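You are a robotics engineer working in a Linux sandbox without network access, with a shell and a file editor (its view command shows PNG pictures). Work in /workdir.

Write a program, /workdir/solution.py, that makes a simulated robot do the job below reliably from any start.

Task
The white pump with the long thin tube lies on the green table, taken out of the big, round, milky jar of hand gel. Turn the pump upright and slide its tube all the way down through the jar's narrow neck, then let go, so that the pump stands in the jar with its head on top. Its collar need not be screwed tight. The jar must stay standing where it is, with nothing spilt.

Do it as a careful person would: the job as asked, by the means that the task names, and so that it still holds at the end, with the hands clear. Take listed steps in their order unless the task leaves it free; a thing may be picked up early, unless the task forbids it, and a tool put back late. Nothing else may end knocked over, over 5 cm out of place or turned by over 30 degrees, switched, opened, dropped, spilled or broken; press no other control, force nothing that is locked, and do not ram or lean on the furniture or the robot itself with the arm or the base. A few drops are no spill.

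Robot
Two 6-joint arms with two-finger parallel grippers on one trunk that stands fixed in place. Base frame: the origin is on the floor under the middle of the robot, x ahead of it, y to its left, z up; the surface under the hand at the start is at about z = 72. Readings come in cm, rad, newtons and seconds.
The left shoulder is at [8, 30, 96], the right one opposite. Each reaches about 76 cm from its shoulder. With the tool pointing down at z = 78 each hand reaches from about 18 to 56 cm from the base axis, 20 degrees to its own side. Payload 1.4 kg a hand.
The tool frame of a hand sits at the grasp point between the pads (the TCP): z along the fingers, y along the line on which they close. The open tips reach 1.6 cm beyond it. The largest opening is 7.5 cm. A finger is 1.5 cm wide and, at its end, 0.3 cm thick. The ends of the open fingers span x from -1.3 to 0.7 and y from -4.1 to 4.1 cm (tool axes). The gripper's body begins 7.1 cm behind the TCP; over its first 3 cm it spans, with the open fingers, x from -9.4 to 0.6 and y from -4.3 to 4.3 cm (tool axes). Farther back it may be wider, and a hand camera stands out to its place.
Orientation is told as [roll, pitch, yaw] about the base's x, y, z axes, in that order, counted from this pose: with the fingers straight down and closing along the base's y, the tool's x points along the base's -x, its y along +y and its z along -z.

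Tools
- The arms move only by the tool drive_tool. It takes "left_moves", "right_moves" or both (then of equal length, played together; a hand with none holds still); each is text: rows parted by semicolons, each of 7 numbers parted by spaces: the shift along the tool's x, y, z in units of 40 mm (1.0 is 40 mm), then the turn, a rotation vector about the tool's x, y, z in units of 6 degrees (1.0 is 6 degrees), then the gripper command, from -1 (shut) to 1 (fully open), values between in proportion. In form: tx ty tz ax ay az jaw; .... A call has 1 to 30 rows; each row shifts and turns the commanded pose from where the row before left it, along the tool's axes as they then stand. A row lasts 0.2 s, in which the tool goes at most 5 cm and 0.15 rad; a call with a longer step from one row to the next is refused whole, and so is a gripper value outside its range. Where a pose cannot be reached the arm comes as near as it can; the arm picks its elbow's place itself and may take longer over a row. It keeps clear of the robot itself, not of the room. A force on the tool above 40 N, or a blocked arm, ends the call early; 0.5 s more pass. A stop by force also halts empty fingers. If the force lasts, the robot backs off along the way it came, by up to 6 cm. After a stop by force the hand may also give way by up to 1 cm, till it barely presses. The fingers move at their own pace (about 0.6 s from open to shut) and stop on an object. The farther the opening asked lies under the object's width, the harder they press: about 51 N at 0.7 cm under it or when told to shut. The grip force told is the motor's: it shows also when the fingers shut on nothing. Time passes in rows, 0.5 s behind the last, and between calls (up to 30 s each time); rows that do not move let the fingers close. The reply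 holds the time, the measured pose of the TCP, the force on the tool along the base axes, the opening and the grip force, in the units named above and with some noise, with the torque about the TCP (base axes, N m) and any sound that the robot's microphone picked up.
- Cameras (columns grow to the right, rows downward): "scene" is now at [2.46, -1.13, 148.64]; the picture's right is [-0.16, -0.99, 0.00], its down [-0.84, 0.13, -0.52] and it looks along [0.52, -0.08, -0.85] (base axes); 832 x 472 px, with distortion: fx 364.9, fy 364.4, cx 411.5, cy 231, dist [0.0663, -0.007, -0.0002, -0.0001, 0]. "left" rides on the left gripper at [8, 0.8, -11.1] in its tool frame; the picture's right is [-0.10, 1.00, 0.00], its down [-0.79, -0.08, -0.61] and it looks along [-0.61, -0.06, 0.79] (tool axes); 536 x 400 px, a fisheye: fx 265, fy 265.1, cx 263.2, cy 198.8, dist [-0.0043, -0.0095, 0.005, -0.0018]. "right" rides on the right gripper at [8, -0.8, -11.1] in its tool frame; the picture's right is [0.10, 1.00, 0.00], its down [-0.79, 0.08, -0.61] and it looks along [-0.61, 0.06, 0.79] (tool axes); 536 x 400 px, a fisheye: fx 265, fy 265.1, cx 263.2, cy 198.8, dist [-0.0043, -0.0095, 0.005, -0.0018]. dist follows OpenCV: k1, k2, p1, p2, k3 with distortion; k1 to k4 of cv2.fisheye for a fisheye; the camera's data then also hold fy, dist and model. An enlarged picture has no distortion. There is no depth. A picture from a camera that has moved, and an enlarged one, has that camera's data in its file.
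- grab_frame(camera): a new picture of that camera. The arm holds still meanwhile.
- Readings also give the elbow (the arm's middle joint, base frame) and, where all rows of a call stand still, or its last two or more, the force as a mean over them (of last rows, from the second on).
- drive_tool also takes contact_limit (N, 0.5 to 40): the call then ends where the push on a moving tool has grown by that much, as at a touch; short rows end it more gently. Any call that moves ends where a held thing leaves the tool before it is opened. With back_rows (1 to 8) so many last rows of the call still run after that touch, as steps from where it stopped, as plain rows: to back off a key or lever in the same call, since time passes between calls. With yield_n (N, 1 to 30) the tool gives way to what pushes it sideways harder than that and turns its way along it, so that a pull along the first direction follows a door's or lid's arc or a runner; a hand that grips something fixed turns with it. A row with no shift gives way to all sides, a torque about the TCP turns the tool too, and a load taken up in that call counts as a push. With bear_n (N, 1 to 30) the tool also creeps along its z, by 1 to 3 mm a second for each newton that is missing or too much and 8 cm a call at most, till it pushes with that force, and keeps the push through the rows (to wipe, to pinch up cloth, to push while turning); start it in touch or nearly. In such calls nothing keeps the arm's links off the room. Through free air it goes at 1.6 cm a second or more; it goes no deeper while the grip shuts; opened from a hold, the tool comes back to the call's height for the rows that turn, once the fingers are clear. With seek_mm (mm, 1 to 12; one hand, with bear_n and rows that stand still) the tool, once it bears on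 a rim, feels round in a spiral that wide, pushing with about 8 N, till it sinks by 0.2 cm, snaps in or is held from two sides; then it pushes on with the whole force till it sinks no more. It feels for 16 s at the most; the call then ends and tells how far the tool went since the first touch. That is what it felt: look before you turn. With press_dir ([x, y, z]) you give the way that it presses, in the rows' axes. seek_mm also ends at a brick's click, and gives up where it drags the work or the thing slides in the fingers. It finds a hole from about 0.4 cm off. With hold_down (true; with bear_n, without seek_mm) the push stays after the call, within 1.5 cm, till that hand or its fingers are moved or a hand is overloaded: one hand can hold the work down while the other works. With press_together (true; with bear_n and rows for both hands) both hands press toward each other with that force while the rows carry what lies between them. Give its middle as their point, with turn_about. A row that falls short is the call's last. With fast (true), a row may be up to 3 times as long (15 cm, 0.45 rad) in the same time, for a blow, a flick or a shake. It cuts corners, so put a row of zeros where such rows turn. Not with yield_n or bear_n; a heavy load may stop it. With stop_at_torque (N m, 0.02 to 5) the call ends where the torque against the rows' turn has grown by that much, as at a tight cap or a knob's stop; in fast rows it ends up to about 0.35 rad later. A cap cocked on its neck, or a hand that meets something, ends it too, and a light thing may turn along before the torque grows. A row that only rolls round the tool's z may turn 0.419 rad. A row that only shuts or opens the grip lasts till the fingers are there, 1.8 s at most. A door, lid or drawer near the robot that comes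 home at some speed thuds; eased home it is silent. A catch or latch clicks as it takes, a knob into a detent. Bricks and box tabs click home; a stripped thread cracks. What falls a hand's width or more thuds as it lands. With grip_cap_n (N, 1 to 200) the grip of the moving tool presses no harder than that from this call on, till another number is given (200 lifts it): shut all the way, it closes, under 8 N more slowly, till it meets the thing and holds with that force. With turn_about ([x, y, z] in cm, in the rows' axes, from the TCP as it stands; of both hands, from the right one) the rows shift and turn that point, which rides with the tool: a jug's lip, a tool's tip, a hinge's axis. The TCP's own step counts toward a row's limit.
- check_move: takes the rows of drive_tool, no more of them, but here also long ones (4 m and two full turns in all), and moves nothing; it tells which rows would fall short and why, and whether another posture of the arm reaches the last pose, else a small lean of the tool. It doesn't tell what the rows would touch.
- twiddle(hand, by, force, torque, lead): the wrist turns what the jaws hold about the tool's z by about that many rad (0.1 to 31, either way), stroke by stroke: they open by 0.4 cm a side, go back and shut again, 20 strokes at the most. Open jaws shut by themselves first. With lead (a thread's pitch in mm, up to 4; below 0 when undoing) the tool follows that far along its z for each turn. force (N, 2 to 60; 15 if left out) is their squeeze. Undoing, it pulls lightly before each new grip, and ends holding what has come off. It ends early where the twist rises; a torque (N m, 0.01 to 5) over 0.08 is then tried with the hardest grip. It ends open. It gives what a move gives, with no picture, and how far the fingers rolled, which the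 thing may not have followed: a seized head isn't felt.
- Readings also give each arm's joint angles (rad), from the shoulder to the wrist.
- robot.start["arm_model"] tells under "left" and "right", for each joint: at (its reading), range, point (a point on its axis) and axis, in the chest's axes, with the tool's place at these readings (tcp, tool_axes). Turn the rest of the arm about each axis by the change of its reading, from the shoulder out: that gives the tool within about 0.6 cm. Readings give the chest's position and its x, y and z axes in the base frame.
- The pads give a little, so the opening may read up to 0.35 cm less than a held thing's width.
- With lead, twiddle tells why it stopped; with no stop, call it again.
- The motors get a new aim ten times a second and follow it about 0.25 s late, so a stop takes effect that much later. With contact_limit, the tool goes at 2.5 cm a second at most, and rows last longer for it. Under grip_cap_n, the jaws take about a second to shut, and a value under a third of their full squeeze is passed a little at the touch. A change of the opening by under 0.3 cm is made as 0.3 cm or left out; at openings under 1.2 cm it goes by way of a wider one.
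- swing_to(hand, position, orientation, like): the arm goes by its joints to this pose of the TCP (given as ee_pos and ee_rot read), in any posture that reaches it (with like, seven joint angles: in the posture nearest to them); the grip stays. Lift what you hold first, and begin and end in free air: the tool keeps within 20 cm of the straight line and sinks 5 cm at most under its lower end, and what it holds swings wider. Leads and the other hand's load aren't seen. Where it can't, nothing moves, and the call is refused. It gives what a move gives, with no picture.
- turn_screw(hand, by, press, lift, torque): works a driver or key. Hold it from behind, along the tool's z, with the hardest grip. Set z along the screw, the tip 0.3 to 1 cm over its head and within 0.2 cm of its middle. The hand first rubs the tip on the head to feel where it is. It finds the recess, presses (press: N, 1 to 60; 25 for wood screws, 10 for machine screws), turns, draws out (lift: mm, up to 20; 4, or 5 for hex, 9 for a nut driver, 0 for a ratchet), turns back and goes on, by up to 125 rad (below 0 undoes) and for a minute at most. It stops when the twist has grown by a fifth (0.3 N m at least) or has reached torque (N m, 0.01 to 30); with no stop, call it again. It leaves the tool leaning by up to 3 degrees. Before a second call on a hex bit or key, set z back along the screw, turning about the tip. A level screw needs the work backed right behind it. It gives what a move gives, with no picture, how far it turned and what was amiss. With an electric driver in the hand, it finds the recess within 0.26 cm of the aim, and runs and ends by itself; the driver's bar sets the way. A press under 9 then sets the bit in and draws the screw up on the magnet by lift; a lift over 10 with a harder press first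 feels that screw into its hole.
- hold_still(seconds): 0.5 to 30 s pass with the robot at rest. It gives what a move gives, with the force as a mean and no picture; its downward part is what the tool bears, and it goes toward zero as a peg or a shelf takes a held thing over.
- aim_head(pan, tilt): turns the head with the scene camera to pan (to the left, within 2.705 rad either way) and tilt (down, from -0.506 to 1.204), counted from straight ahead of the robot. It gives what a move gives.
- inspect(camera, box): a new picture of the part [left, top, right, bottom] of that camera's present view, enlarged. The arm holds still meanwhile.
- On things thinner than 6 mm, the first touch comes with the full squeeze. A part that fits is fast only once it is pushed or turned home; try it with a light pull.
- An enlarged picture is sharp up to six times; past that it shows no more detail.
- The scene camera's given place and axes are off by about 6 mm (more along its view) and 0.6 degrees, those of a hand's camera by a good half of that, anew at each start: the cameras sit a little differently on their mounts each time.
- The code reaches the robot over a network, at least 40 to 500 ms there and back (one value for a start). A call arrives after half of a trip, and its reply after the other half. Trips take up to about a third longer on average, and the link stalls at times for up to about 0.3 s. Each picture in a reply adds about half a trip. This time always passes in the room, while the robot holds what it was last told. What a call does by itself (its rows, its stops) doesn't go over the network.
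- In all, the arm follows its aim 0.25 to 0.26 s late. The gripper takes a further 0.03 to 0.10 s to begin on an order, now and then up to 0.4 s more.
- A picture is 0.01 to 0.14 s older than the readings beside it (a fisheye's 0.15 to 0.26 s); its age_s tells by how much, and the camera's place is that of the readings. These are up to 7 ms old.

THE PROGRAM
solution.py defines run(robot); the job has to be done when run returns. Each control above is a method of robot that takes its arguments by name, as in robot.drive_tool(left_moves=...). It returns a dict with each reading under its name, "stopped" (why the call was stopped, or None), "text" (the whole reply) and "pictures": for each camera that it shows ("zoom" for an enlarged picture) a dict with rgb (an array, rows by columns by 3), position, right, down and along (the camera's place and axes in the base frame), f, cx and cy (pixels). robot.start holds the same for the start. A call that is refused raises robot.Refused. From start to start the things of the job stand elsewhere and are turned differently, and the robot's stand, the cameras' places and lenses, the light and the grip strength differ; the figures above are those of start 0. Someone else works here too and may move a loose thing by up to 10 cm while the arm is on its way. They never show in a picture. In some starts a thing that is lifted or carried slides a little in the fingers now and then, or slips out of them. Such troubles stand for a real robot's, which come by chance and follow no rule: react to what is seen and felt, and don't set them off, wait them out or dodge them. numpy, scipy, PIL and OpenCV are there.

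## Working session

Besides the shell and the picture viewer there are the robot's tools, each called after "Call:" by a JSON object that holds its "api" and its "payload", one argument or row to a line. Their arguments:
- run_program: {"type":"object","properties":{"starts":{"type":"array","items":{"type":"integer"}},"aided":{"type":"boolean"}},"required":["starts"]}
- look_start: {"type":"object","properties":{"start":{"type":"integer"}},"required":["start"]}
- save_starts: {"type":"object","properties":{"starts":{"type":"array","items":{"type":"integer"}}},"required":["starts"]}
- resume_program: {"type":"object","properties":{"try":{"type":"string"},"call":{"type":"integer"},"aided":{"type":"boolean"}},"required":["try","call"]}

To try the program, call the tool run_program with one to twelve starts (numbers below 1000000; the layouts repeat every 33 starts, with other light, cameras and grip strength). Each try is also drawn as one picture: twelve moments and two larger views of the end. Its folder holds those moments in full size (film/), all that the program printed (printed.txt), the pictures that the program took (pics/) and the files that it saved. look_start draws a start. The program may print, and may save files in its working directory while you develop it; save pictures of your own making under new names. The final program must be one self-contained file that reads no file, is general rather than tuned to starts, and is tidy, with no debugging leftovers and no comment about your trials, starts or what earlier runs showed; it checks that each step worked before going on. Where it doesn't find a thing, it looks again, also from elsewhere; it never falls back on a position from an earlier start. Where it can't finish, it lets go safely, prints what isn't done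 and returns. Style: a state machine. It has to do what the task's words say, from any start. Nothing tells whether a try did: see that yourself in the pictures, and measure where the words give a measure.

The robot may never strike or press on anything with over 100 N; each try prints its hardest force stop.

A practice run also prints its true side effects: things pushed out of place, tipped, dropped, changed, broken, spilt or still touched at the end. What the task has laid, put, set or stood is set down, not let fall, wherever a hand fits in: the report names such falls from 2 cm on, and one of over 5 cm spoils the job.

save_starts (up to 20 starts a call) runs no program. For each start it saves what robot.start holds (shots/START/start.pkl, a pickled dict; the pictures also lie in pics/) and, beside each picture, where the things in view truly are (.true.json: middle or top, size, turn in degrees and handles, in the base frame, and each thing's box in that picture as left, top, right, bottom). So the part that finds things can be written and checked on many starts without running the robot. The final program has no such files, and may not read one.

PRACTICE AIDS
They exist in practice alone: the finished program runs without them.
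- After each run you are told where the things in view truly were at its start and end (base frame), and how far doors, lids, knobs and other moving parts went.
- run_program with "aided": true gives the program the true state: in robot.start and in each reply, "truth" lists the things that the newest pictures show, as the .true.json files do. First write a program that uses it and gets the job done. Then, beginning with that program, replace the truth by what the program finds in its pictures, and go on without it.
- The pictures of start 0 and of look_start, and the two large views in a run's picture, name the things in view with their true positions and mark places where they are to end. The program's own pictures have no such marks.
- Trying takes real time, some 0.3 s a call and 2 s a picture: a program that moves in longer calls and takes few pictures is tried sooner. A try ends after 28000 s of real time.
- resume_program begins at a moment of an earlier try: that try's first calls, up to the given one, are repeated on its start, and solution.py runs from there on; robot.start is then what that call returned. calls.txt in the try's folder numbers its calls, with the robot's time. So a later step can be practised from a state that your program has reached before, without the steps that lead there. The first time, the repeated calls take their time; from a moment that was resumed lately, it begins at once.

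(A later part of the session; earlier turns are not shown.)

Call:
{"api": "run_program", "payload": {
  "starts": [100,101,102,103,104,105]
}}

```text
start 100: the program ran to its end; ended at 174 s after 95 calls; force stops 0; side effects: none; picture: runs/022_start100/film.png
truly, at the start (base frame, cm): pump collar middle [63.8, 8.4, 75.9], turned 77.0 degrees; hand gel pump jar middle [74.0, -11.6, 81.8], turned 99.0 degrees; measuring jug middle [43.8, -36.8, 79.2], turned -105.0 degrees; spray bottle trigger middle [34.4, -17.4, 94.5], turned to -0.0 degrees (shut 0.0, open 20.0); spray bottle middle [31.8, -14.8, 85.5], turned 135.0 degrees; sixth empty oval bottle press disc middle [46.0, -55.9, 88.2], turned to 0.0 degrees (shut 0.0, open 22.0); white cap middle [46.0, -55.9, 86.8], turned 65.0 degrees; funnel middle [24.0, -46.7, 76.4], turned 165.0 degrees; empty oval bottle middle [46.0, -55.9, 79.7], turned 65.0 degrees; fourth empty oval bottle press disc middle [52.0, -61.9, 88.2], turned to 0.0 degrees (shut 0.0, open 22.0); white cap middle [52.0, -61.9, 86.8], turned 51.0 degrees; empty oval bottle middle [38.9, -62.9, 79.7], turned 58.0 degrees; empty oval bottle middle [52.0, -61.9, 79.7], turned 51.0 degrees; kitchen scale middle [70.0, -47.4, 72.9], turned 45.0 degrees; hand gel spout middle [73.0, 18.9, 72.8], turned to -0.0 degrees (shut -180.0, open 180.0); empty oval bottle middle [44.9, -68.9, 79.7], turned 44.0 degrees
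truly, at the end (base frame, cm): pump collar middle [73.8, -11.6, 82.9], turned 128.0 degrees; hand gel pump jar middle [73.8, -11.6, 81.8], turned 97.0 degrees; sixth empty oval bottle press disc middle [46.0, -55.9, 88.2], turned to 0.0 degrees (shut 0.0, open 22.0); white cap middle [46.0, -55.9, 86.8], turned 65.0 degrees; fifth empty oval bottle press disc middle [38.9, -62.9, 88.2], turned to -0.0 degrees (shut 0.0, open 22.0); white cap middle [38.9, -62.9, 86.8], turned 58.0 degrees; fourth empty oval bottle press disc middle [52.0, -61.9, 88.2], turned to 0.0 degrees (shut 0.0, open 22.0); white cap middle [52.0, -61.9, 86.8], turned 51.0 degrees; measuring jug middle [43.8, -36.8, 79.2], turned -105.0 degrees; third empty oval bottle press disc middle [44.9, -68.9, 88.2], turned to 0.0 degrees (shut 0.0, open 22.0); empty oval bottle middle [46.0, -55.9, 79.7], turned 65.0 degrees; white cap middle [44.9, -68.9, 86.8], turned 44.0 degrees
truly, parts that move: spray bottle trigger turns from 0 (shut) to 20 (open) degrees: -0 at the start, -0 to -0 on the way, -0 at the end; sixth empty oval bottle press disc turns from 0 (shut) to 22 (open) degrees: 0 at the start, 0 to 0 on the way, 0 at the end; fourth empty oval bottle press disc turns from 0 (shut) to 22 (open) degrees: 0 at the start, 0 to 0 on the way, 0 at the end; hand gel spout turns from -180 (shut) to 180 (open) degrees: -0 at the start, -0 to -0 on the way, -0 at the end; second empty oval bottle press disc turns from 0 (shut) to 22 (open) degrees: -0 at the start, -0 to -0 on the way, -0 at the end; fifth empty oval bottle press disc turns from 0 (shut) to 22 (open) degrees: -0 at the start, -0 to -0 on the way, -0 at the end; third empty oval bottle press disc turns from 0 (shut) to 22 (open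) degrees: 0 at the start, 0 to 0 on the way, 0 at the end; hand gel pump slides from 0 (shut) to 25 (open) mm: -0 at the start, -0 to -0 on the way, -0 at the end
Done: the pump stands in the jar.

start 101: the program ran to its end; ended at 141 s after 112 calls; force stops 0; side effects: none; picture: runs/022_start101/film.png
truly, at the start (base frame, cm): pump collar middle [60.3, 11.8, 75.9], turned 77.0 degrees; hand gel pump jar middle [57.9, -1.8, 81.8], turned -127.0 degrees; measuring jug middle [40.3, -33.2, 79.2], turned -105.0 degrees; sixth empty oval bottle press disc middle [42.4, -52.3, 88.2], turned to 0.0 degrees (shut 0.0, open 22.0); white cap middle [42.4, -52.3, 86.8], turned 65.0 degrees; spray bottle middle [28.3, -11.3, 85.5], turned 135.0 degrees; empty oval bottle middle [42.4, -52.3, 79.7], turned 65.0 degrees; funnel middle [20.5, -43.1, 76.4], turned 165.0 degrees; fourth empty oval bottle press disc middle [48.4, -58.3, 88.2], turned to 0.0 degrees (shut 0.0, open 22.0); white cap middle [48.4, -58.3, 86.8], turned 51.0 degrees; empty oval bottle middle [35.4, -59.4, 79.7], turned 58.0 degrees; empty oval bottle middle [48.4, -58.3, 79.7], turned 51.0 degrees; kitchen scale middle [66.5, -43.8, 72.9], turned 45.0 degrees; hand gel spout middle [69.4, 22.3, 72.8], turned to -0.0 degrees (shut -180.0, open 180.0); empty oval bottle middle [41.4, -65.4, 79.7], turned 44.0 degrees; hand gel pump middle [71.6, 18.3, 73.7], slid to -0.0 (shut 0.0, open 2.5)
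truly, at the end (base frame, cm): pump collar middle [57.7, -1.8, 82.9], turned 122.0 degrees; hand gel pump jar middle [57.7, -1.8, 81.8], turned -126.0 degrees; sixth empty oval bottle press disc middle [42.4, -52.3, 88.2], turned to 0.0 degrees (shut 0.0, open 22.0); white cap middle [42.4, -52.3, 86.8], turned 65.0 degrees; fifth empty oval bottle press disc middle [35.4, -59.4, 88.2], turned to -0.0 degrees (shut 0.0, open 22.0); fourth empty oval bottle press disc middle [48.4, -58.3, 88.2], turned to 0.0 degrees (shut 0.0, open 22.0); white cap middle [35.4, -59.4, 86.8], turned 58.0 degrees; white cap middle [48.4, -58.3, 86.8], turned 51.0 degrees; third empty oval bottle press disc middle [41.4, -65.4, 88.2], turned to 0.0 degrees (shut 0.0, open 22.0); white cap middle [41.4, -65.4, 86.8], turned 44.0 degrees; measuring jug middle [40.3, -33.2, 79.2], turned -105.0 degrees; empty oval bottle middle [42.4, -52.3, 79.7], turned 65.0 degrees; second empty oval bottle press disc middle [54.4, -64.3, 88.2], turned to -0.0 degrees (shut 0.0, open 22.0); white cap middle [54.4, -64.3, 86.8], turned 37.0 degrees
truly, parts that move: sixth empty oval bottle press disc turns from 0 (shut) to 22 (open) degrees: 0 at the start, 0 to 0 on the way, 0 at the end; fourth empty oval bottle press disc turns from 0 (shut) to 22 (open) degrees: 0 at the start, 0 to 0 on the way, 0 at the end; hand gel spout turns from -180 (shut) to 180 (open) degrees: -0 at the start, -0 to -0 on the way, -0 at the end; hand gel pump slides from 0 (shut) to 25 (open) mm: -0 at the start, -0 to -0 on the way, -0 at the end; second empty oval bottle press disc turns from 0 (shut) to 22 (open) degrees: -0 at the start, -0 to -0 on the way, -0 at the end; fifth empty oval bottle press disc turns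 from 0 (shut) to 22 (open) degrees: -0 at the start, -0 to -0 on the way, -0 at the end; third empty oval bottle press disc turns from 0 (shut) to 22 (open) degrees: 0 at the start, 0 to 0 on the way, 0 at the end; spray bottle trigger turns from 0 (shut) to 20 (open) degrees: -0 at the start, -0 to -0 on the way, -0 at the end
Done: the pump stands in the jar.

start 102: the program ran to its end; ended at 129 s after 91 calls; force stops 0; side effects: none; picture: runs/022_start102/film.png
truly, at the start (base frame, cm): pump collar middle [59.9, 11.8, 75.9], turned 76.0 degrees; hand gel pump jar middle [55.6, -18.2, 81.8], turned -83.0 degrees; measuring jug middle [40.3, -33.2, 79.2], turned -105.0 degrees; sixth empty oval bottle press disc middle [42.4, -52.3, 88.2], turned to 0.0 degrees (shut 0.0, open 22.0); white cap middle [42.4, -52.3, 86.8], turned 65.0 degrees; spray bottle middle [28.3, -11.3, 85.5], turned 135.0 degrees; empty oval bottle middle [42.4, -52.3, 79.7], turned 65.0 degrees; funnel middle [20.5, -43.1, 76.4], turned 165.0 degrees; fourth empty oval bottle press disc middle [48.4, -58.3, 88.2], turned to 0.0 degrees (shut 0.0, open 22.0); white cap middle [48.4, -58.3, 86.8], turned 51.0 degrees; empty oval bottle middle [48.4, -58.3, 79.7], turned 51.0 degrees; empty oval bottle middle [35.4, -59.4, 79.7], turned 58.0 degrees; kitchen scale middle [66.5, -43.8, 72.9], turned 45.0 degrees; hand gel spout middle [69.2, 22.1, 72.8], turned to -0.0 degrees (shut -180.0, open 180.0); empty oval bottle middle [41.4, -65.4, 79.7], turned 44.0 degrees; second empty oval bottle press disc middle [54.4, -64.3, 88.2], turned to -0.0 degrees (shut 0.0, open 22.0)
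truly, at the end (base frame, cm): pump collar middle [55.7, -18.4, 82.9], turned 121.0 degrees; hand gel pump jar middle [55.7, -18.4, 81.8], turned -85.0 degrees; sixth empty oval bottle press disc middle [42.4, -52.3, 88.2], turned to 0.0 degrees (shut 0.0, open 22.0); white cap middle [42.4, -52.3, 86.8], turned 65.0 degrees; hand gel pump middle [55.7, -18.4, 96.2], slid to -0.0 (shut 0.0, open 2.5); fifth empty oval bottle press disc middle [35.4, -59.4, 88.2], turned to -0.0 degrees (shut 0.0, open 22.0); fourth empty oval bottle press disc middle [48.4, -58.3, 88.2], turned to 0.0 degrees (shut 0.0, open 22.0); white cap middle [35.4, -59.4, 86.8], turned 58.0 degrees; white cap middle [48.4, -58.3, 86.8], turned 51.0 degrees; hand gel spout middle [59.7, -16.0, 96.4], turned to 0.0 degrees (shut -180.0, open 180.0); third empty oval bottle press disc middle [41.4, -65.4, 88.2], turned to 0.0 degrees (shut 0.0, open 22.0); measuring jug middle [40.3, -33.2, 79.2], turned -105.0 degrees; white cap middle [41.4, -65.4, 86.8], turned 44.0 degrees; empty oval bottle middle [42.4, -52.3, 79.7], turned 65.0 degrees; second empty oval bottle press disc middle [54.4, -64.3, 88.2], turned to -0.0 degrees (shut 0.0, open 22.0); white cap middle [54.4, -64.3, 86.8], turned 37.0 degrees
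truly, parts that move: sixth empty oval bottle press disc turns from 0 (shut) to 22 (open) degrees: 0 at the start, 0 to 0 on the way, 0 at the end; fourth empty oval bottle press disc turns from 0 (shut) to 22 (open) degrees: 0 at the start, 0 to 0 on the way, 0 at the end; hand gel spout turns from -180 (shut) to 180 (open) degrees: -0 at the start, -0 to 0.1 on the way, 0 at the end; second empty oval bottle press disc turns from 0 (shut) to 22 (open) degrees: -0 at the start, -0 to -0 on the way, -0 at the end; fifth empty oval bottle press disc turns from 0 (shut) to 22 (open) degrees: -0 at the start, -0 to -0 on the way, -0 at the end; third empty oval bottle press disc turns from 0 (shut) to 22 (open) degrees: 0 at the start, 0 to 0 on the way, 0 at the end; hand gel pump slides from 0 (shut) to 25 (open) mm: -0 at the start, -0 to -0 on the way, -0 at the end; spray bottle trigger turns from 0 (shut) to 20 (open) degrees: -0 at the start, -0 to -0 on the way, -0 at the end
Done: the pump stands in the jar.

start 103: the program ran to its end; ended at 109 s after 88 calls; force stops 0; side effects: none; picture: runs/022_start103/film.png
truly, at the start (base frame, cm): pump collar middle [60.4, 11.7, 75.9], turned 77.0 degrees; hand gel pump jar middle [63.2, -12.2, 81.8], turned -149.0 degrees; measuring jug middle [40.3, -33.2, 79.2], turned -105.0 degrees; sixth empty oval bottle press disc middle [42.4, -52.3, 88.2], turned to 0.0 degrees (shut 0.0, open 22.0); white cap middle [42.4, -52.3, 86.8], turned 65.0 degrees; spray bottle middle [28.3, -11.3, 85.5], turned 135.0 degrees; empty oval bottle middle [42.4, -52.3, 79.7], turned 65.0 degrees; funnel middle [20.5, -43.1, 76.4], turned 165.0 degrees; fourth empty oval bottle press disc middle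 [48.4, -58.3, 88.2], turned to 0.0 degrees (shut 0.0, open 22.0); white cap middle [48.4, -58.3, 86.8], turned 51.0 degrees; white cap middle [35.4, -59.4, 86.8], turned 58.0 degrees; empty oval bottle middle [48.4, -58.3, 79.7], turned 51.0 degrees; empty oval bottle middle [35.4, -59.4, 79.7], turned 58.0 degrees; kitchen scale middle [66.5, -43.8, 72.9], turned 45.0 degrees; hand gel spout middle [69.4, 22.4, 72.8], turned to -0.0 degrees (shut -180.0, open 180.0); white cap middle [41.4, -65.4, 86.8], turned 44.0 degrees
truly, at the end (base frame, cm): pump collar middle [63.3, -12.4, 82.9], turned 144.0 degrees; hand gel pump jar middle [63.3, -12.4, 81.8], turned -148.0 degrees; sixth empty oval bottle press disc middle [42.4, -52.3, 88.2], turned to 0.0 degrees (shut 0.0, open 22.0); white cap middle [42.4, -52.3, 86.8], turned 65.0 degrees; fifth empty oval bottle press disc middle [35.4, -59.4, 88.2], turned to -0.0 degrees (shut 0.0, open 22.0); fourth empty oval bottle press disc middle [48.4, -58.3, 88.2], turned to 0.0 degrees (shut 0.0, open 22.0); white cap middle [35.4, -59.4, 86.8], turned 58.0 degrees; white cap middle [48.4, -58.3, 86.8], turned 51.0 degrees; third empty oval bottle press disc middle [41.4, -65.4, 88.2], turned to 0.0 degrees (shut 0.0, open 22.0); measuring jug middle [40.3, -33.2, 79.2], turned -105.0 degrees; white cap middle [41.4, -65.4, 86.8], turned 44.0 degrees; empty oval bottle middle [42.4, -52.3, 79.7], turned 65.0 degrees; second empty oval bottle press disc middle [54.4, -64.3, 88.2], turned to -0.0 degrees (shut 0.0, open 22.0); hand gel pump middle [63.3, -12.4, 96.2], slid to -0.0 (shut 0.0, open 2.5); white cap middle [54.4, -64.3, 86.8], turned 37.0 degrees; empty oval bottle middle [35.4, -59.4, 79.7], turned 58.0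 degrees
truly, parts that move: sixth empty oval bottle press disc turns from 0 (shut) to 22 (open) degrees: 0 at the start, 0 to 0 on the way, 0 at the end; fourth empty oval bottle press disc turns from 0 (shut) to 22 (open) degrees: 0 at the start, 0 to 0 on the way, 0 at the end; hand gel spout turns from -180 (shut) to 180 (open) degrees: -0 at the start, -0 to -0 on the way, -0 at the end; second empty oval bottle press disc turns from 0 (shut) to 22 (open) degrees: -0 at the start, -0 to -0 on the way, -0 at the end; fifth empty oval bottle press disc turns from 0 (shut) to 22 (open) degrees: -0 at the start, -0 to -0 on the way, -0 at the end; third empty oval bottle press disc turns from 0 (shut) to 22 (open) degrees: 0 at the start, 0 to 0 on the way, 0 at the end; hand gel pump slides from 0 (shut) to 25 (open) mm: -0 at the start, -0 to -0 on the way, -0 at the end; kitchen scale tare button slides from 0 (shut) to 2 (open) mm: -0 at the start, -0 to -0 on the way, -0 at the end
Done: the pump stands in the jar.

start 104: the program ran to its end; ended at 109 s after 91 calls; force stops 0; side effects: none; picture: runs/022_start104/film.png
truly, at the start (base frame, cm): pump collar middle [67.3, 11.3, 75.9], turned 78.0 degrees; hand gel pump jar middle [59.8, -8.1, 81.8], turned -81.0 degrees; measuring jug middle [47.4, -33.2, 79.2], turned -105.0 degrees; spray bottle trigger middle [37.9, -13.9, 94.5], turned to -0.0 degrees (shut 0.0, open 20.0); spray bottle middle [35.4, -11.3, 85.5], turned 135.0 degrees; funnel middle [27.6, -43.1, 76.4], turned 165.0 degrees; sixth empty oval bottle press disc middle [49.5, -52.3, 88.2], turned to 0.0 degrees (shut 0.0, open 22.0); white cap middle [49.5, -52.3, 86.8], turned 65.0 degrees; empty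 oval bottle middle [49.5, -52.3, 79.7], turned 65.0 degrees; fifth empty oval bottle press disc middle [42.4, -59.4, 88.2], turned to -0.0 degrees (shut 0.0, open 22.0); white cap middle [42.4, -59.4, 86.8], turned 58.0 degrees; empty oval bottle middle [42.4, -59.4, 79.7], turned 58.0 degrees; fourth empty oval bottle press disc middle [55.5, -58.3, 88.2], turned to 0.0 degrees (shut 0.0, open 22.0); white cap middle [55.5, -58.3, 86.8], turned 51.0 degrees; empty oval bottle middle [55.5, -58.3, 79.7], turned 51.0 degrees; third empty oval bottle press disc middle [48.4, -65.4, 88.2], turned to 0.0 degrees (shut 0.0, open 22.0)
truly, at the end (base frame, cm): pump collar middle [59.7, -8.2, 82.9], turned 129.0 degrees; hand gel pump jar middle [59.7, -8.2, 81.8], turned -81.0 degrees; sixth empty oval bottle press disc middle [49.5, -52.3, 88.2], turned to 0.0 degrees (shut 0.0, open 22.0); white cap middle [49.5, -52.3, 86.8], turned 65.0 degrees; fifth empty oval bottle press disc middle [42.4, -59.4, 88.2], turned to -0.0 degrees (shut 0.0, open 22.0); white cap middle [42.4, -59.4, 86.8], turned 58.0 degrees; fourth empty oval bottle press disc middle [55.5, -58.3, 88.2], turned to 0.0 degrees (shut 0.0, open 22.0); white cap middle [55.5, -58.3, 86.8], turned 51.0 degrees; third empty oval bottle press disc middle [48.4, -65.4, 88.2], turned to 0.0 degrees (shut 0.0, open 22.0); white cap middle [48.4, -65.4, 86.8], turned 44.0 degrees; measuring jug middle [47.4, -33.2, 79.2], turned -105.0 degrees; empty oval bottle middle [49.5, -52.3, 79.7], turned 65.0 degrees; empty oval bottle middle [42.4, -59.4, 79.7], turned 58.0 degrees; hand gel pump middle [59.7, -8.2, 96.2], slid to -0.0 (shut 0.0, open 2.5); second empty oval bottle press disc middle [61.5, -64.3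, 88.2], turned to -0.0 degrees (shut 0.0, open 22.0)
truly, parts that move: spray bottle trigger turns from 0 (shut) to 20 (open) degrees: -0 at the start, -0 to -0 on the way, -0 at the end; sixth empty oval bottle press disc turns from 0 (shut) to 22 (open) degrees: 0 at the start, 0 to 0 on the way, 0 at the end; fifth empty oval bottle press disc turns from 0 (shut) to 22 (open) degrees: -0 at the start, -0 to -0 on the way, -0 at the end; fourth empty oval bottle press disc turns from 0 (shut) to 22 (open) degrees: 0 at the start, 0 to 0 on the way, 0 at the end; third empty oval bottle press disc turns from 0 (shut) to 22 (open) degrees: 0 at the start, 0 to 0 on the way, 0 at the end; second empty oval bottle press disc turns from 0 (shut) to 22 (open) degrees: -0 at the start, -0 to -0 on the way, -0 at the end; hand gel pump slides from 0 (shut) to 25 (open) mm: -0 at the start, -0 to -0 on the way, -0 at the end; hand gel spout turns from -180 (shut) to 180 (open) degrees: -0 at the start, -0 to -0 on the way, -0 at the end
Done: the pump stands in the jar.

start 105: the program ran to its end; ended at 157 s after 96 calls; force stops 0; side effects: none; picture: runs/022_start105/film.png
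truly, at the start (base frame, cm): pump collar middle [59.8, 11.8, 75.9], turned 76.0 degrees; hand gel pump jar middle [43.5, -1.6, 81.8], turned 138.0 degrees; measuring jug middle [40.3, -33.2, 79.2], turned -105.0 degrees; sixth empty oval bottle press disc middle [42.4, -52.3, 88.2], turned to 0.0 degrees (shut 0.0, open 22.0); white cap middle [42.4, -52.3, 86.8], turned 65.0 degrees; spray bottle middle [28.3, -11.3, 85.5], turned 135.0 degrees; empty oval bottle middle [42.4, -52.3, 79.7], turned 65.0 degrees; funnel middle [20.5, -43.1, 76.4], turned 165.0 degrees; fourth empty oval bottle press disc middle [48.4, -58.3, 88.2], turned to 0.0 degrees (shut 0.0, open 22.0); white cap middle [48.4, -58.3, 86.8], turned 51.0 degrees; empty oval bottle middle [48.4, -58.3, 79.7], turned 51.0 degrees; empty oval bottle middle [35.4, -59.4, 79.7], turned 58.0 degrees; kitchen scale middle [66.5, -43.8, 72.9], turned 45.0 degrees; hand gel spout middle [69.1, 22.2, 72.8], turned to -0.0 degrees (shut -180.0, open 180.0); empty oval bottle middle [41.4, -65.4, 79.7], turned 44.0 degrees; hand gel pump middle [71.3, 18.1, 73.7], slid to -0.0 (shut 0.0, open 2.5)
truly, at the end (base frame, cm): pump collar middle [43.2, -1.9, 82.9], turned -98.0 degrees; hand gel pump jar middle [43.2, -1.8, 81.8], turned 139.0 degrees; sixth empty oval bottle press disc middle [42.4, -52.3, 88.2], turned to 0.0 degrees (shut 0.0, open 22.0); white cap middle [42.4, -52.3, 86.8], turned 65.0 degrees; fifth empty oval bottle press disc middle [35.4, -59.4, 88.2], turned to -0.0 degrees (shut 0.0, open 22.0); fourth empty oval bottle press disc middle [48.4, -58.3, 88.2], turned to 0.0 degrees (shut 0.0, open 22.0); spray bottle trigger middle [30.9, -13.9, 94.5], turned to -0.0 degrees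 (shut 0.0, open 20.0); white cap middle [35.4, -59.4, 86.8], turned 58.0 degrees; white cap middle [48.4, -58.3, 86.8], turned 51.0 degrees; third empty oval bottle press disc middle [41.4, -65.4, 88.2], turned to 0.0 degrees (shut 0.0, open 22.0); white cap middle [41.4, -65.4, 86.8], turned 44.0 degrees; measuring jug middle [40.3, -33.2, 79.2], turned -105.0 degrees; empty oval bottle middle [42.4, -52.3, 79.7], turned 65.0 degrees; second empty oval bottle press disc middle [54.4, -64.3, 88.2], turned to -0.0 degrees (shut 0.0, open 22.0); white cap middle [54.4, -64.3, 86.8], turned 37.0 degrees; empty oval bottle middle [35.4, -59.4, 79.7], turned 58.0 degrees
truly, parts that move: sixth empty oval bottle press disc turns from 0 (shut) to 22 (open) degrees: 0 at the start, 0 to 0 on the way, 0 at the end; fourth empty oval bottle press disc turns from 0 (shut) to 22 (open) degrees: 0 at the start, 0 to 0 on the way, 0 at the end; hand gel spout turns from -180 (shut) to 180 (open) degrees: -0 at the start, -0 to -0 on the way, -0 at the end; hand gel pump slides from 0 (shut) to 25 (open) mm: -0 at the start, -0 to -0 on the way, -0 at the end; second empty oval bottle press disc turns from 0 (shut) to 22 (open) degrees: -0 at the start, -0 to -0 on the way, -0 at the end; fifth empty oval bottle press disc turns from 0 (shut) to 22 (open) degrees: -0 at the start, -0 to -0 on the way, -0 at the end; third empty oval bottle press disc turns from 0 (shut) to 22 (open) degrees: 0 at the start, 0 to 0 on the way, 0 at the end; spray bottle trigger turns from 0 (shut) to 20 (open) degrees: -0 at the start, -0 to -0 on the way, -0 at the end
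Done: the pump stands in the jar.
```

```bash
cd /workdir && cat src/e_plan.py && cat w/faults.py
```

```text
# ---------------------------------------------------------------- choosing poses

LEFT, RIGHT = 1, -1
PICK_GAP, COLLAR_GAP = 4.5, 4.7
LOOK_FROM, BACK_OFF = 10.0, 7.0
HOVER = NECK_TOP - TUBE_TIP + 3.0
HOOK_TILT = rad(13)


def best_of(scored):
    """The option with the highest score among (score, option) pairs; None if there is none."""
    return max(scored, key=lambda pair: pair[0], default=(0, None))[1]


def ease(joint_slack, clearance):
    """Scores a pose by its room at the joints and around the arm."""
    return min(joint_slack, 0.35) / 0.35 + 2 * min(clearance, 6.0) / 6.0 + min(clearance - 2.5, 0)


def parked(side):
    return pose(facing(0, rad(35)), [40, 40 * side, 119])


def lookout(side):
    """From where the hand's camera looks down over the table."""
    return pose(facing(-side * rad(35), rad(65)), [46, 30 * side, 104])


def untried(T, tried):
    return all(norm(T[:3, 3] - other[:3, 3]) > 7 for other in tried[-3:])


def raised(side, T, height):
    """A pose at that height above T, tipped up and drawn back no more than the arm needs."""
    out = unit((T[:3, 3] - arm_base(side)) * [1, 1, 0])
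    for back, tip in sorted(itertools.product(range(0, 25, 4), range(0, 61, 10)), key=lambda o: 4 * o[0] + o[1]):
        above = pose(turn(np.cross(out, UP) * rad(tip)) @ T[:3, :3], [*(T[:2, 3] - back * out[:2]), max(height, T[2, 3])])
        if slack(side, above) > 0.12:
            return above
    return T


def tube_grasp(pump, place, lean, spin, depth, flipped):
    """The tool pose on the lying pump's tube; the hand's camera is on the tip's side unless flipped."""
    axis = pump[:3, 2]
    x = axis if flipped else -axis
    y = unit(np.cross(x, UP))
    R = turn(-x * spin) @ np.array([x, y, np.cross(x, y)]).T @ turn([0, -lean, 0])
    return backed(pose(R, apply(pump, [0, 0, place])), -depth)


def look_pose(grasp, flipped):
    """From where the hand's camera has the whole pump in sight."""
    return shifted(backed(grasp, LOOK_FROM), 7.0 * flipped * grasp[:3, 0])


def plan_pick(side, pump, room, jar, flipped=False, step=5):
    """The best (place, lean, spin, depth, flipped) for taking the lying pump by its tube."""
    corners = [(x, y * (PICK_GAP / 2 + 0.35), 1.6) for x in (-1.3, 0.7) for y in (-1, 1)]
    scored = []
    for place, lean, spin in itertools.product((-8.5, -11, -13.5), rad(range(-10, 46, step)), rad(range(-40, 41, step))):
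        grasp = tube_grasp(pump, place, lean, spin, 0, flipped)
        depth = min(0.4, (apply(grasp, corners)[:, 2].min() - TABLE_Z - 0.4) / -grasp[2, 2])
        if depth < -0.8 or slack(side, grasp) < 0.1:
            continue
        grasp = backed(grasp, -depth)
        poses = grasp, look_pose(grasp, flipped), shifted(grasp, 4 * UP)
        joint_slack = slack(side, *poses)
        if joint_slack < 0.1:
            continue
        low, high = arm_balls(side, grasp, PICK_GAP), arm_balls(side, poses[1])
        clearance = min(room.from_jar(np.vstack([low, high]), jar), room.from_clutter(low) + 2.5,
                        room.from_clutter(high) + 1, room.from_table(low[8:]) + 1.5)
        cost = 0.7 * abs(lean) + 0.7 * abs(spin) + 0.04 * abs(place + 10) + 0.8 * (0.4 - depth)
        if clearance > 1:
            scored.append((ease(joint_slack, clearance) - cost, (place, lean, spin, depth, flipped)))
    return best_of(scored)


def plan_lay(side, held, room, jar):
    """Tool poses over and at a free spot to lay the held pump on, if possible handy for the left hand.

    A pump that has swung far between the pads is swung back by the table as it comes down.
    """
    swing = np.arctan2(held[2, 2], abs(held[0, 2]))
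    excess = swing - np.clip(swing, rad(-25), rad(35))
    held = pose(turn([0, np.sign(held[0, 2]) * excess, 0]), 0) @ held
    scored = []
    for collar, azimuth in itertools.product(plane_grid(6.0, TABLE_Z).reshape(-1, 3), rad(range(0, 360, 20))):
        pump = lying_pose(collar, azimuth, True)
        balls = placed(pump, PUMP_BALLS)
        free = min(room.from_edge(balls) - 6, room.from_clutter(balls, True), room.from_jar(balls, jar) - 3)
        if free < 1:
            continue
        rolls = [pump @ pose(turn(UP * roll), 0) @ inv(held) for roll in rad(range(0, 360, 15))]
        for T in (T for T in rolls if T[2, 2] < -0.4 and abs(T[2, 1]) < 0.4):
            over = shifted(T, (6 + 15 * np.sin(abs(excess))) * UP)
            joint_slack = slack(side, T, over)
            if joint_slack > 0.1:
                balls = arm_balls(side, T)
                clearance = min(free, room.from_clutter(balls, True), room.from_jar(balls, jar),
                                room.from_table(balls[8:]) + 2)
                handy = np.clip(slack(LEFT, tube_grasp(pump, -11, rad(10), 0, 0, False)), 0, 0.35)
                scored.append((ease(joint_slack, clearance) + 3 * handy - abs(T[2, 1]), (over, T)))
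    return best_of(scored)


def collar_hold(dip):
    """The pump's pose in a hand that holds its collar with the fingers dip below level."""
    return inv(backed(pose(facing(0, dip), COLLAR_GRIP * UP), 0.3))


def collar_grasp(take, hold, pump, most_turn):
    """The tool pose on the pump's collar, turned from take toward the pump's axis by most_turn at the most."""
    w = turn_vector(turn_onto(take[:3, :3] @ hold[:3, 2], pump[:3, 2]))
    R = turn(unit(w) * min(norm(w), most_turn)) @ take[:3, :3]
    return pose(R, pump[:3, 3] - R @ hold[:3, 3])


def holding(held, top, axis, azimuth):
    """The tool pose that puts the held pump's collar at top and its axis along axis, the fingers toward azimuth."""
    R = turn_onto(held[:3, 2], UP)
    R = turn_onto(UP, axis) @ turn(UP * (azimuth + np.pi / 2 - bearing(R[:, 1]))) @ R
    return pose(R, top - R @ held[:3, 3])


def leaning(tilt, way):
    return np.cos(tilt) * UP + np.sin(tilt) * heading(way)


def over_jar(held, jar, azimuth, height):
    return holding(held, jar[:3, 3] + height * UP, UP, azimuth)


def at_neck(held, jar, azimuth, way, offset, height, tilt):
    """The tool pose with the collar's rim that high over the neck, shifted and tilted toward way."""
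    rim = jar[:3, 3] + offset * heading(way) + (NECK_TOP + height) * UP
    return holding(held, rim - COLLAR_RIM * leaning(tilt, way), leaning(tilt, way), azimuth)


def plan_insertion(holds, room, jar, eye):
    """The best (hold, azimuth) for the right hand to lower the pump with, coming from aside of the eye."""
    scored = []
    for held, aside in itertools.product(holds, rad(range(30, 126, 5))):
        azimuth = bearing(jar[:3, 3] - eye) + aside
        poses = [over_jar(held, jar, azimuth, h) for h in (SEATED - 0.5, SEATED + 9, HOVER)]
        poses.append(backed(poses[0], BACK_OFF - 2))
        joint_slack = slack(RIGHT, *poses)
        if joint_slack < 0.01:
            continue
        balls = np.vstack([arm_balls(RIGHT, T) for T in poses[::3]])
        clearance = min(room.from_clutter(balls, True) + 1, room.from_jar(balls[8:16], jar) + 3)
        dip = -np.arcsin(poses[0][2, 2])
        cost = 0.8 * abs(dip - rad(18)) - 0.9 * min(aside, 1.1) - 6 * min(joint_slack, 0.2)
        scored.append((ease(joint_slack, clearance) - cost, (held, azimuth)))
    return best_of(scored)


def plan_hook(held, room, jar, azimuth):
    """Toward where the collar is best tilted to hook it over the neck."""
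    scored = []
    for aside in rad(range(-135, 181, 45)):
        poses = [at_neck(held, jar, azimuth, azimuth + aside, 0.6, height, HOOK_TILT) for height in (2, -0.5)]
        clearance = room.from_clutter(arm_balls(RIGHT, poses[1]), True) + 1
        scored.append((ease(2 * slack(RIGHT, *poses), clearance) - 0.2 * abs(aside), azimuth + aside))
    return best_of(scored)


def plan_handover(held, hold, room, jar, tried):
    """Poses of the left hand, which has the pump as held, and of the right hand, which is to take it as hold."""
    offers = []
    for top in itertools.product((46, 51, 56), (-6, 0, 6, 12), (106, 111, 116)):
        inland = min(room.from_edge(np.array([top])), 15) / 15
        for azimuth, tilt in itertools.product(rad(range(-85, -10, 15)), rad((-12, 0, 12, 24, 40, 56))):
            give = holding(held, np.array(top, float), leaning(tilt, azimuth), azimuth)
            joint_slack = slack(LEFT, give, backed(give, BACK_OFF))
            if joint_slack > 0.12:
                balls = np.vstack([arm_balls(LEFT, give, 0.5), placed(give @ held, PUMP_BALLS)])
                score = ease(joint_slack, room.clearance(balls, jar) - 4) + inland - 0.8 * abs(tilt) - 0.02 * top[2]
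                offers.append((score + 0.5 * untried(give, tried), give, azimuth))
    scored = []
    for score, give, toward in sorted(offers, key=lambda offer: -offer[0])[:160]:
        pump, giver = give @ held, arm_balls(LEFT, give)
        for azimuth in rad(range(20, 101, 10)):
            take = holding(hold, pump[:3, 3], pump[:3, 2], azimuth)
            joint_slack = slack(RIGHT, take, backed(take, LOOK_FROM)) - 0.15
            if joint_slack > 0.05:
                balls = arm_balls(RIGHT, take)
                clearance = min(room.clearance(np.vstack([balls, arm_balls(RIGHT, backed(take, LOOK_FROM))]), jar) - 3,
                                ball_distance(balls, giver) + 2)
                scored.append((score + ease(joint_slack, clearance) - 0.4 * abs(azimuth - toward - rad(120)), (give, take)))
    return best_of(scored)


def jar_marks(jar, height=NECK_TOP):
    """Points that frame the jar and what stands over it up to that height."""
    ring = [JAR_RADIUS * heading(a) + h * UP for a in np.arange(8) * np.pi / 4 for h in (0, 15)]
    return apply(jar, ring + [height * UP])


def plan_watch(mount, room, jar, eye, others, tried):
    """The left hand's pose for watching the neck from the side; mount is its camera in the tool's frame."""
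    neck, marks = jar[:3, 3] + NECK_TOP * UP, jar_marks(jar, SEATED + 6)
    own_hand = hand_hulls(np.eye(4), OPEN_GAP)
    sight = np.c_[np.linspace(eye, neck, 25), np.full(25, 8.0)]
    scored = []
    for azimuth, distance, height, below in itertools.product(rad(range(-110, -29, 10)), range(26, 60, 6),
                                                              range(104, 129, 6), rad((14, 20, 26))):
        spot = np.r_[(neck - distance * heading(azimuth))[:2], height]
        slope = np.arctan2(height - neck[2], distance)
        R = facing(azimuth, slope + below)
        T = pose(R, spot - R @ mount.eye)
        joint_slack = slack(LEFT, T)
        if joint_slack < 0.1:
            continue
        local, balls = apply(inv(T), marks), arm_balls(LEFT, T)
        shown = mount.inside(mount.project(local), 15) & ~np.any([behind_hull(local, mount.eye, h) for h in own_hand], 0)
        clearance = min(room.clearance(balls, jar), ball_distance(balls, others) - 6, ball_distance(balls, sight) + 3)
        across = abs(np.sin(azimuth - bearing(neck - eye)))
        scored.append((ease(joint_slack + 0.15, clearance) + 4 * shown.mean() + 3 * across
                       + 2.5 * min(slope, 0.65) - 0.025 * distance + untried(T, tried), T))
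    return best_of(scored)


# ---- fault injection, development only
PLAN=PLAN_HERE
_step2=Job.step
def drop(job,arm):
    j=arm.jaw; arm.jaw=0.9; arm.drive([np.eye(4)]*4); arm.jaw=j; arm.drive([np.eye(4)]*4); say('  FAULT dropped from',arm.name,arm.pose[:3,3])
def step2(self,state):
    if 'fault' not in CUR or CUR.get('fjob') is not self:
        c=[t for t in self.rig.robot.start['truth'] if t['name']=='hand gel pump jar'][0]['centre']
        k=min(PLAN,key=lambda k:np.hypot(k[0]-c[0],k[1]-c[1])); CUR['fault']=PLAN[k]; CUR['fjob']=self; print('FAULT',PLAN[k])
    f=CUR['fault']; first=self.visits[state]==0
    if first:
        if f=='slipL' and state=='take': drop(self,self.left)
        if f=='slipL0' and state=='offer': drop(self,self.left)
        if f=='slipR' and state=='hover': drop(self,self.right)
        if f=='slipNeck' and state=='lower': drop(self,self.right)
        if f=='slipHover' and state=='aim': drop(self,self.right)
        if f=='pump8' and state=='pick': self.pump=shifted(self.pump,np.array([-5,6.,0]))
        if f=='pump4' and state=='pick': self.pump=turned(shifted(self.pump,np.array([-2.5,3.,0])),turn(UP*0.3),self.pump[:3,3])
        if f=='jar3' and state=='offer': self.jar=shifted(self.jar,np.array([-2,2.2,0]))
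        if f=='jar8' and state=='offer': self.jar=shifted(self.jar,np.array([2,7.5,0]))
        if f=='unseated' and state=='seat':
            self.visits['seat']+=1; self.right.move(at_neck(self.seen,self.jar,self.azimuth,0,0.7,0.2,0),tries=3); return 'release'
        if f=='pullseated' and state=='release' and self.visits['withdraw']==0: state='withdraw'
        if f=='search' and state=='pick' and self.visits['search']==0: self.pump=None; state='search'
        if f=='stuckR' and state=='hover': raise Stuck('test')
        if f=='stuckL' and state=='take': raise Stuck('test')
        if f=='stuckNeck' and state=='seat': raise Stuck('test')
        if f=='withdraw' and state=='seat' and self.visits['withdraw']==0: state='withdraw'
        if f=='layR' and state=='hover' and self.visits['lay_down']==0: state='lay_down'
    return _step2(self,state)
Job.step=step2
```

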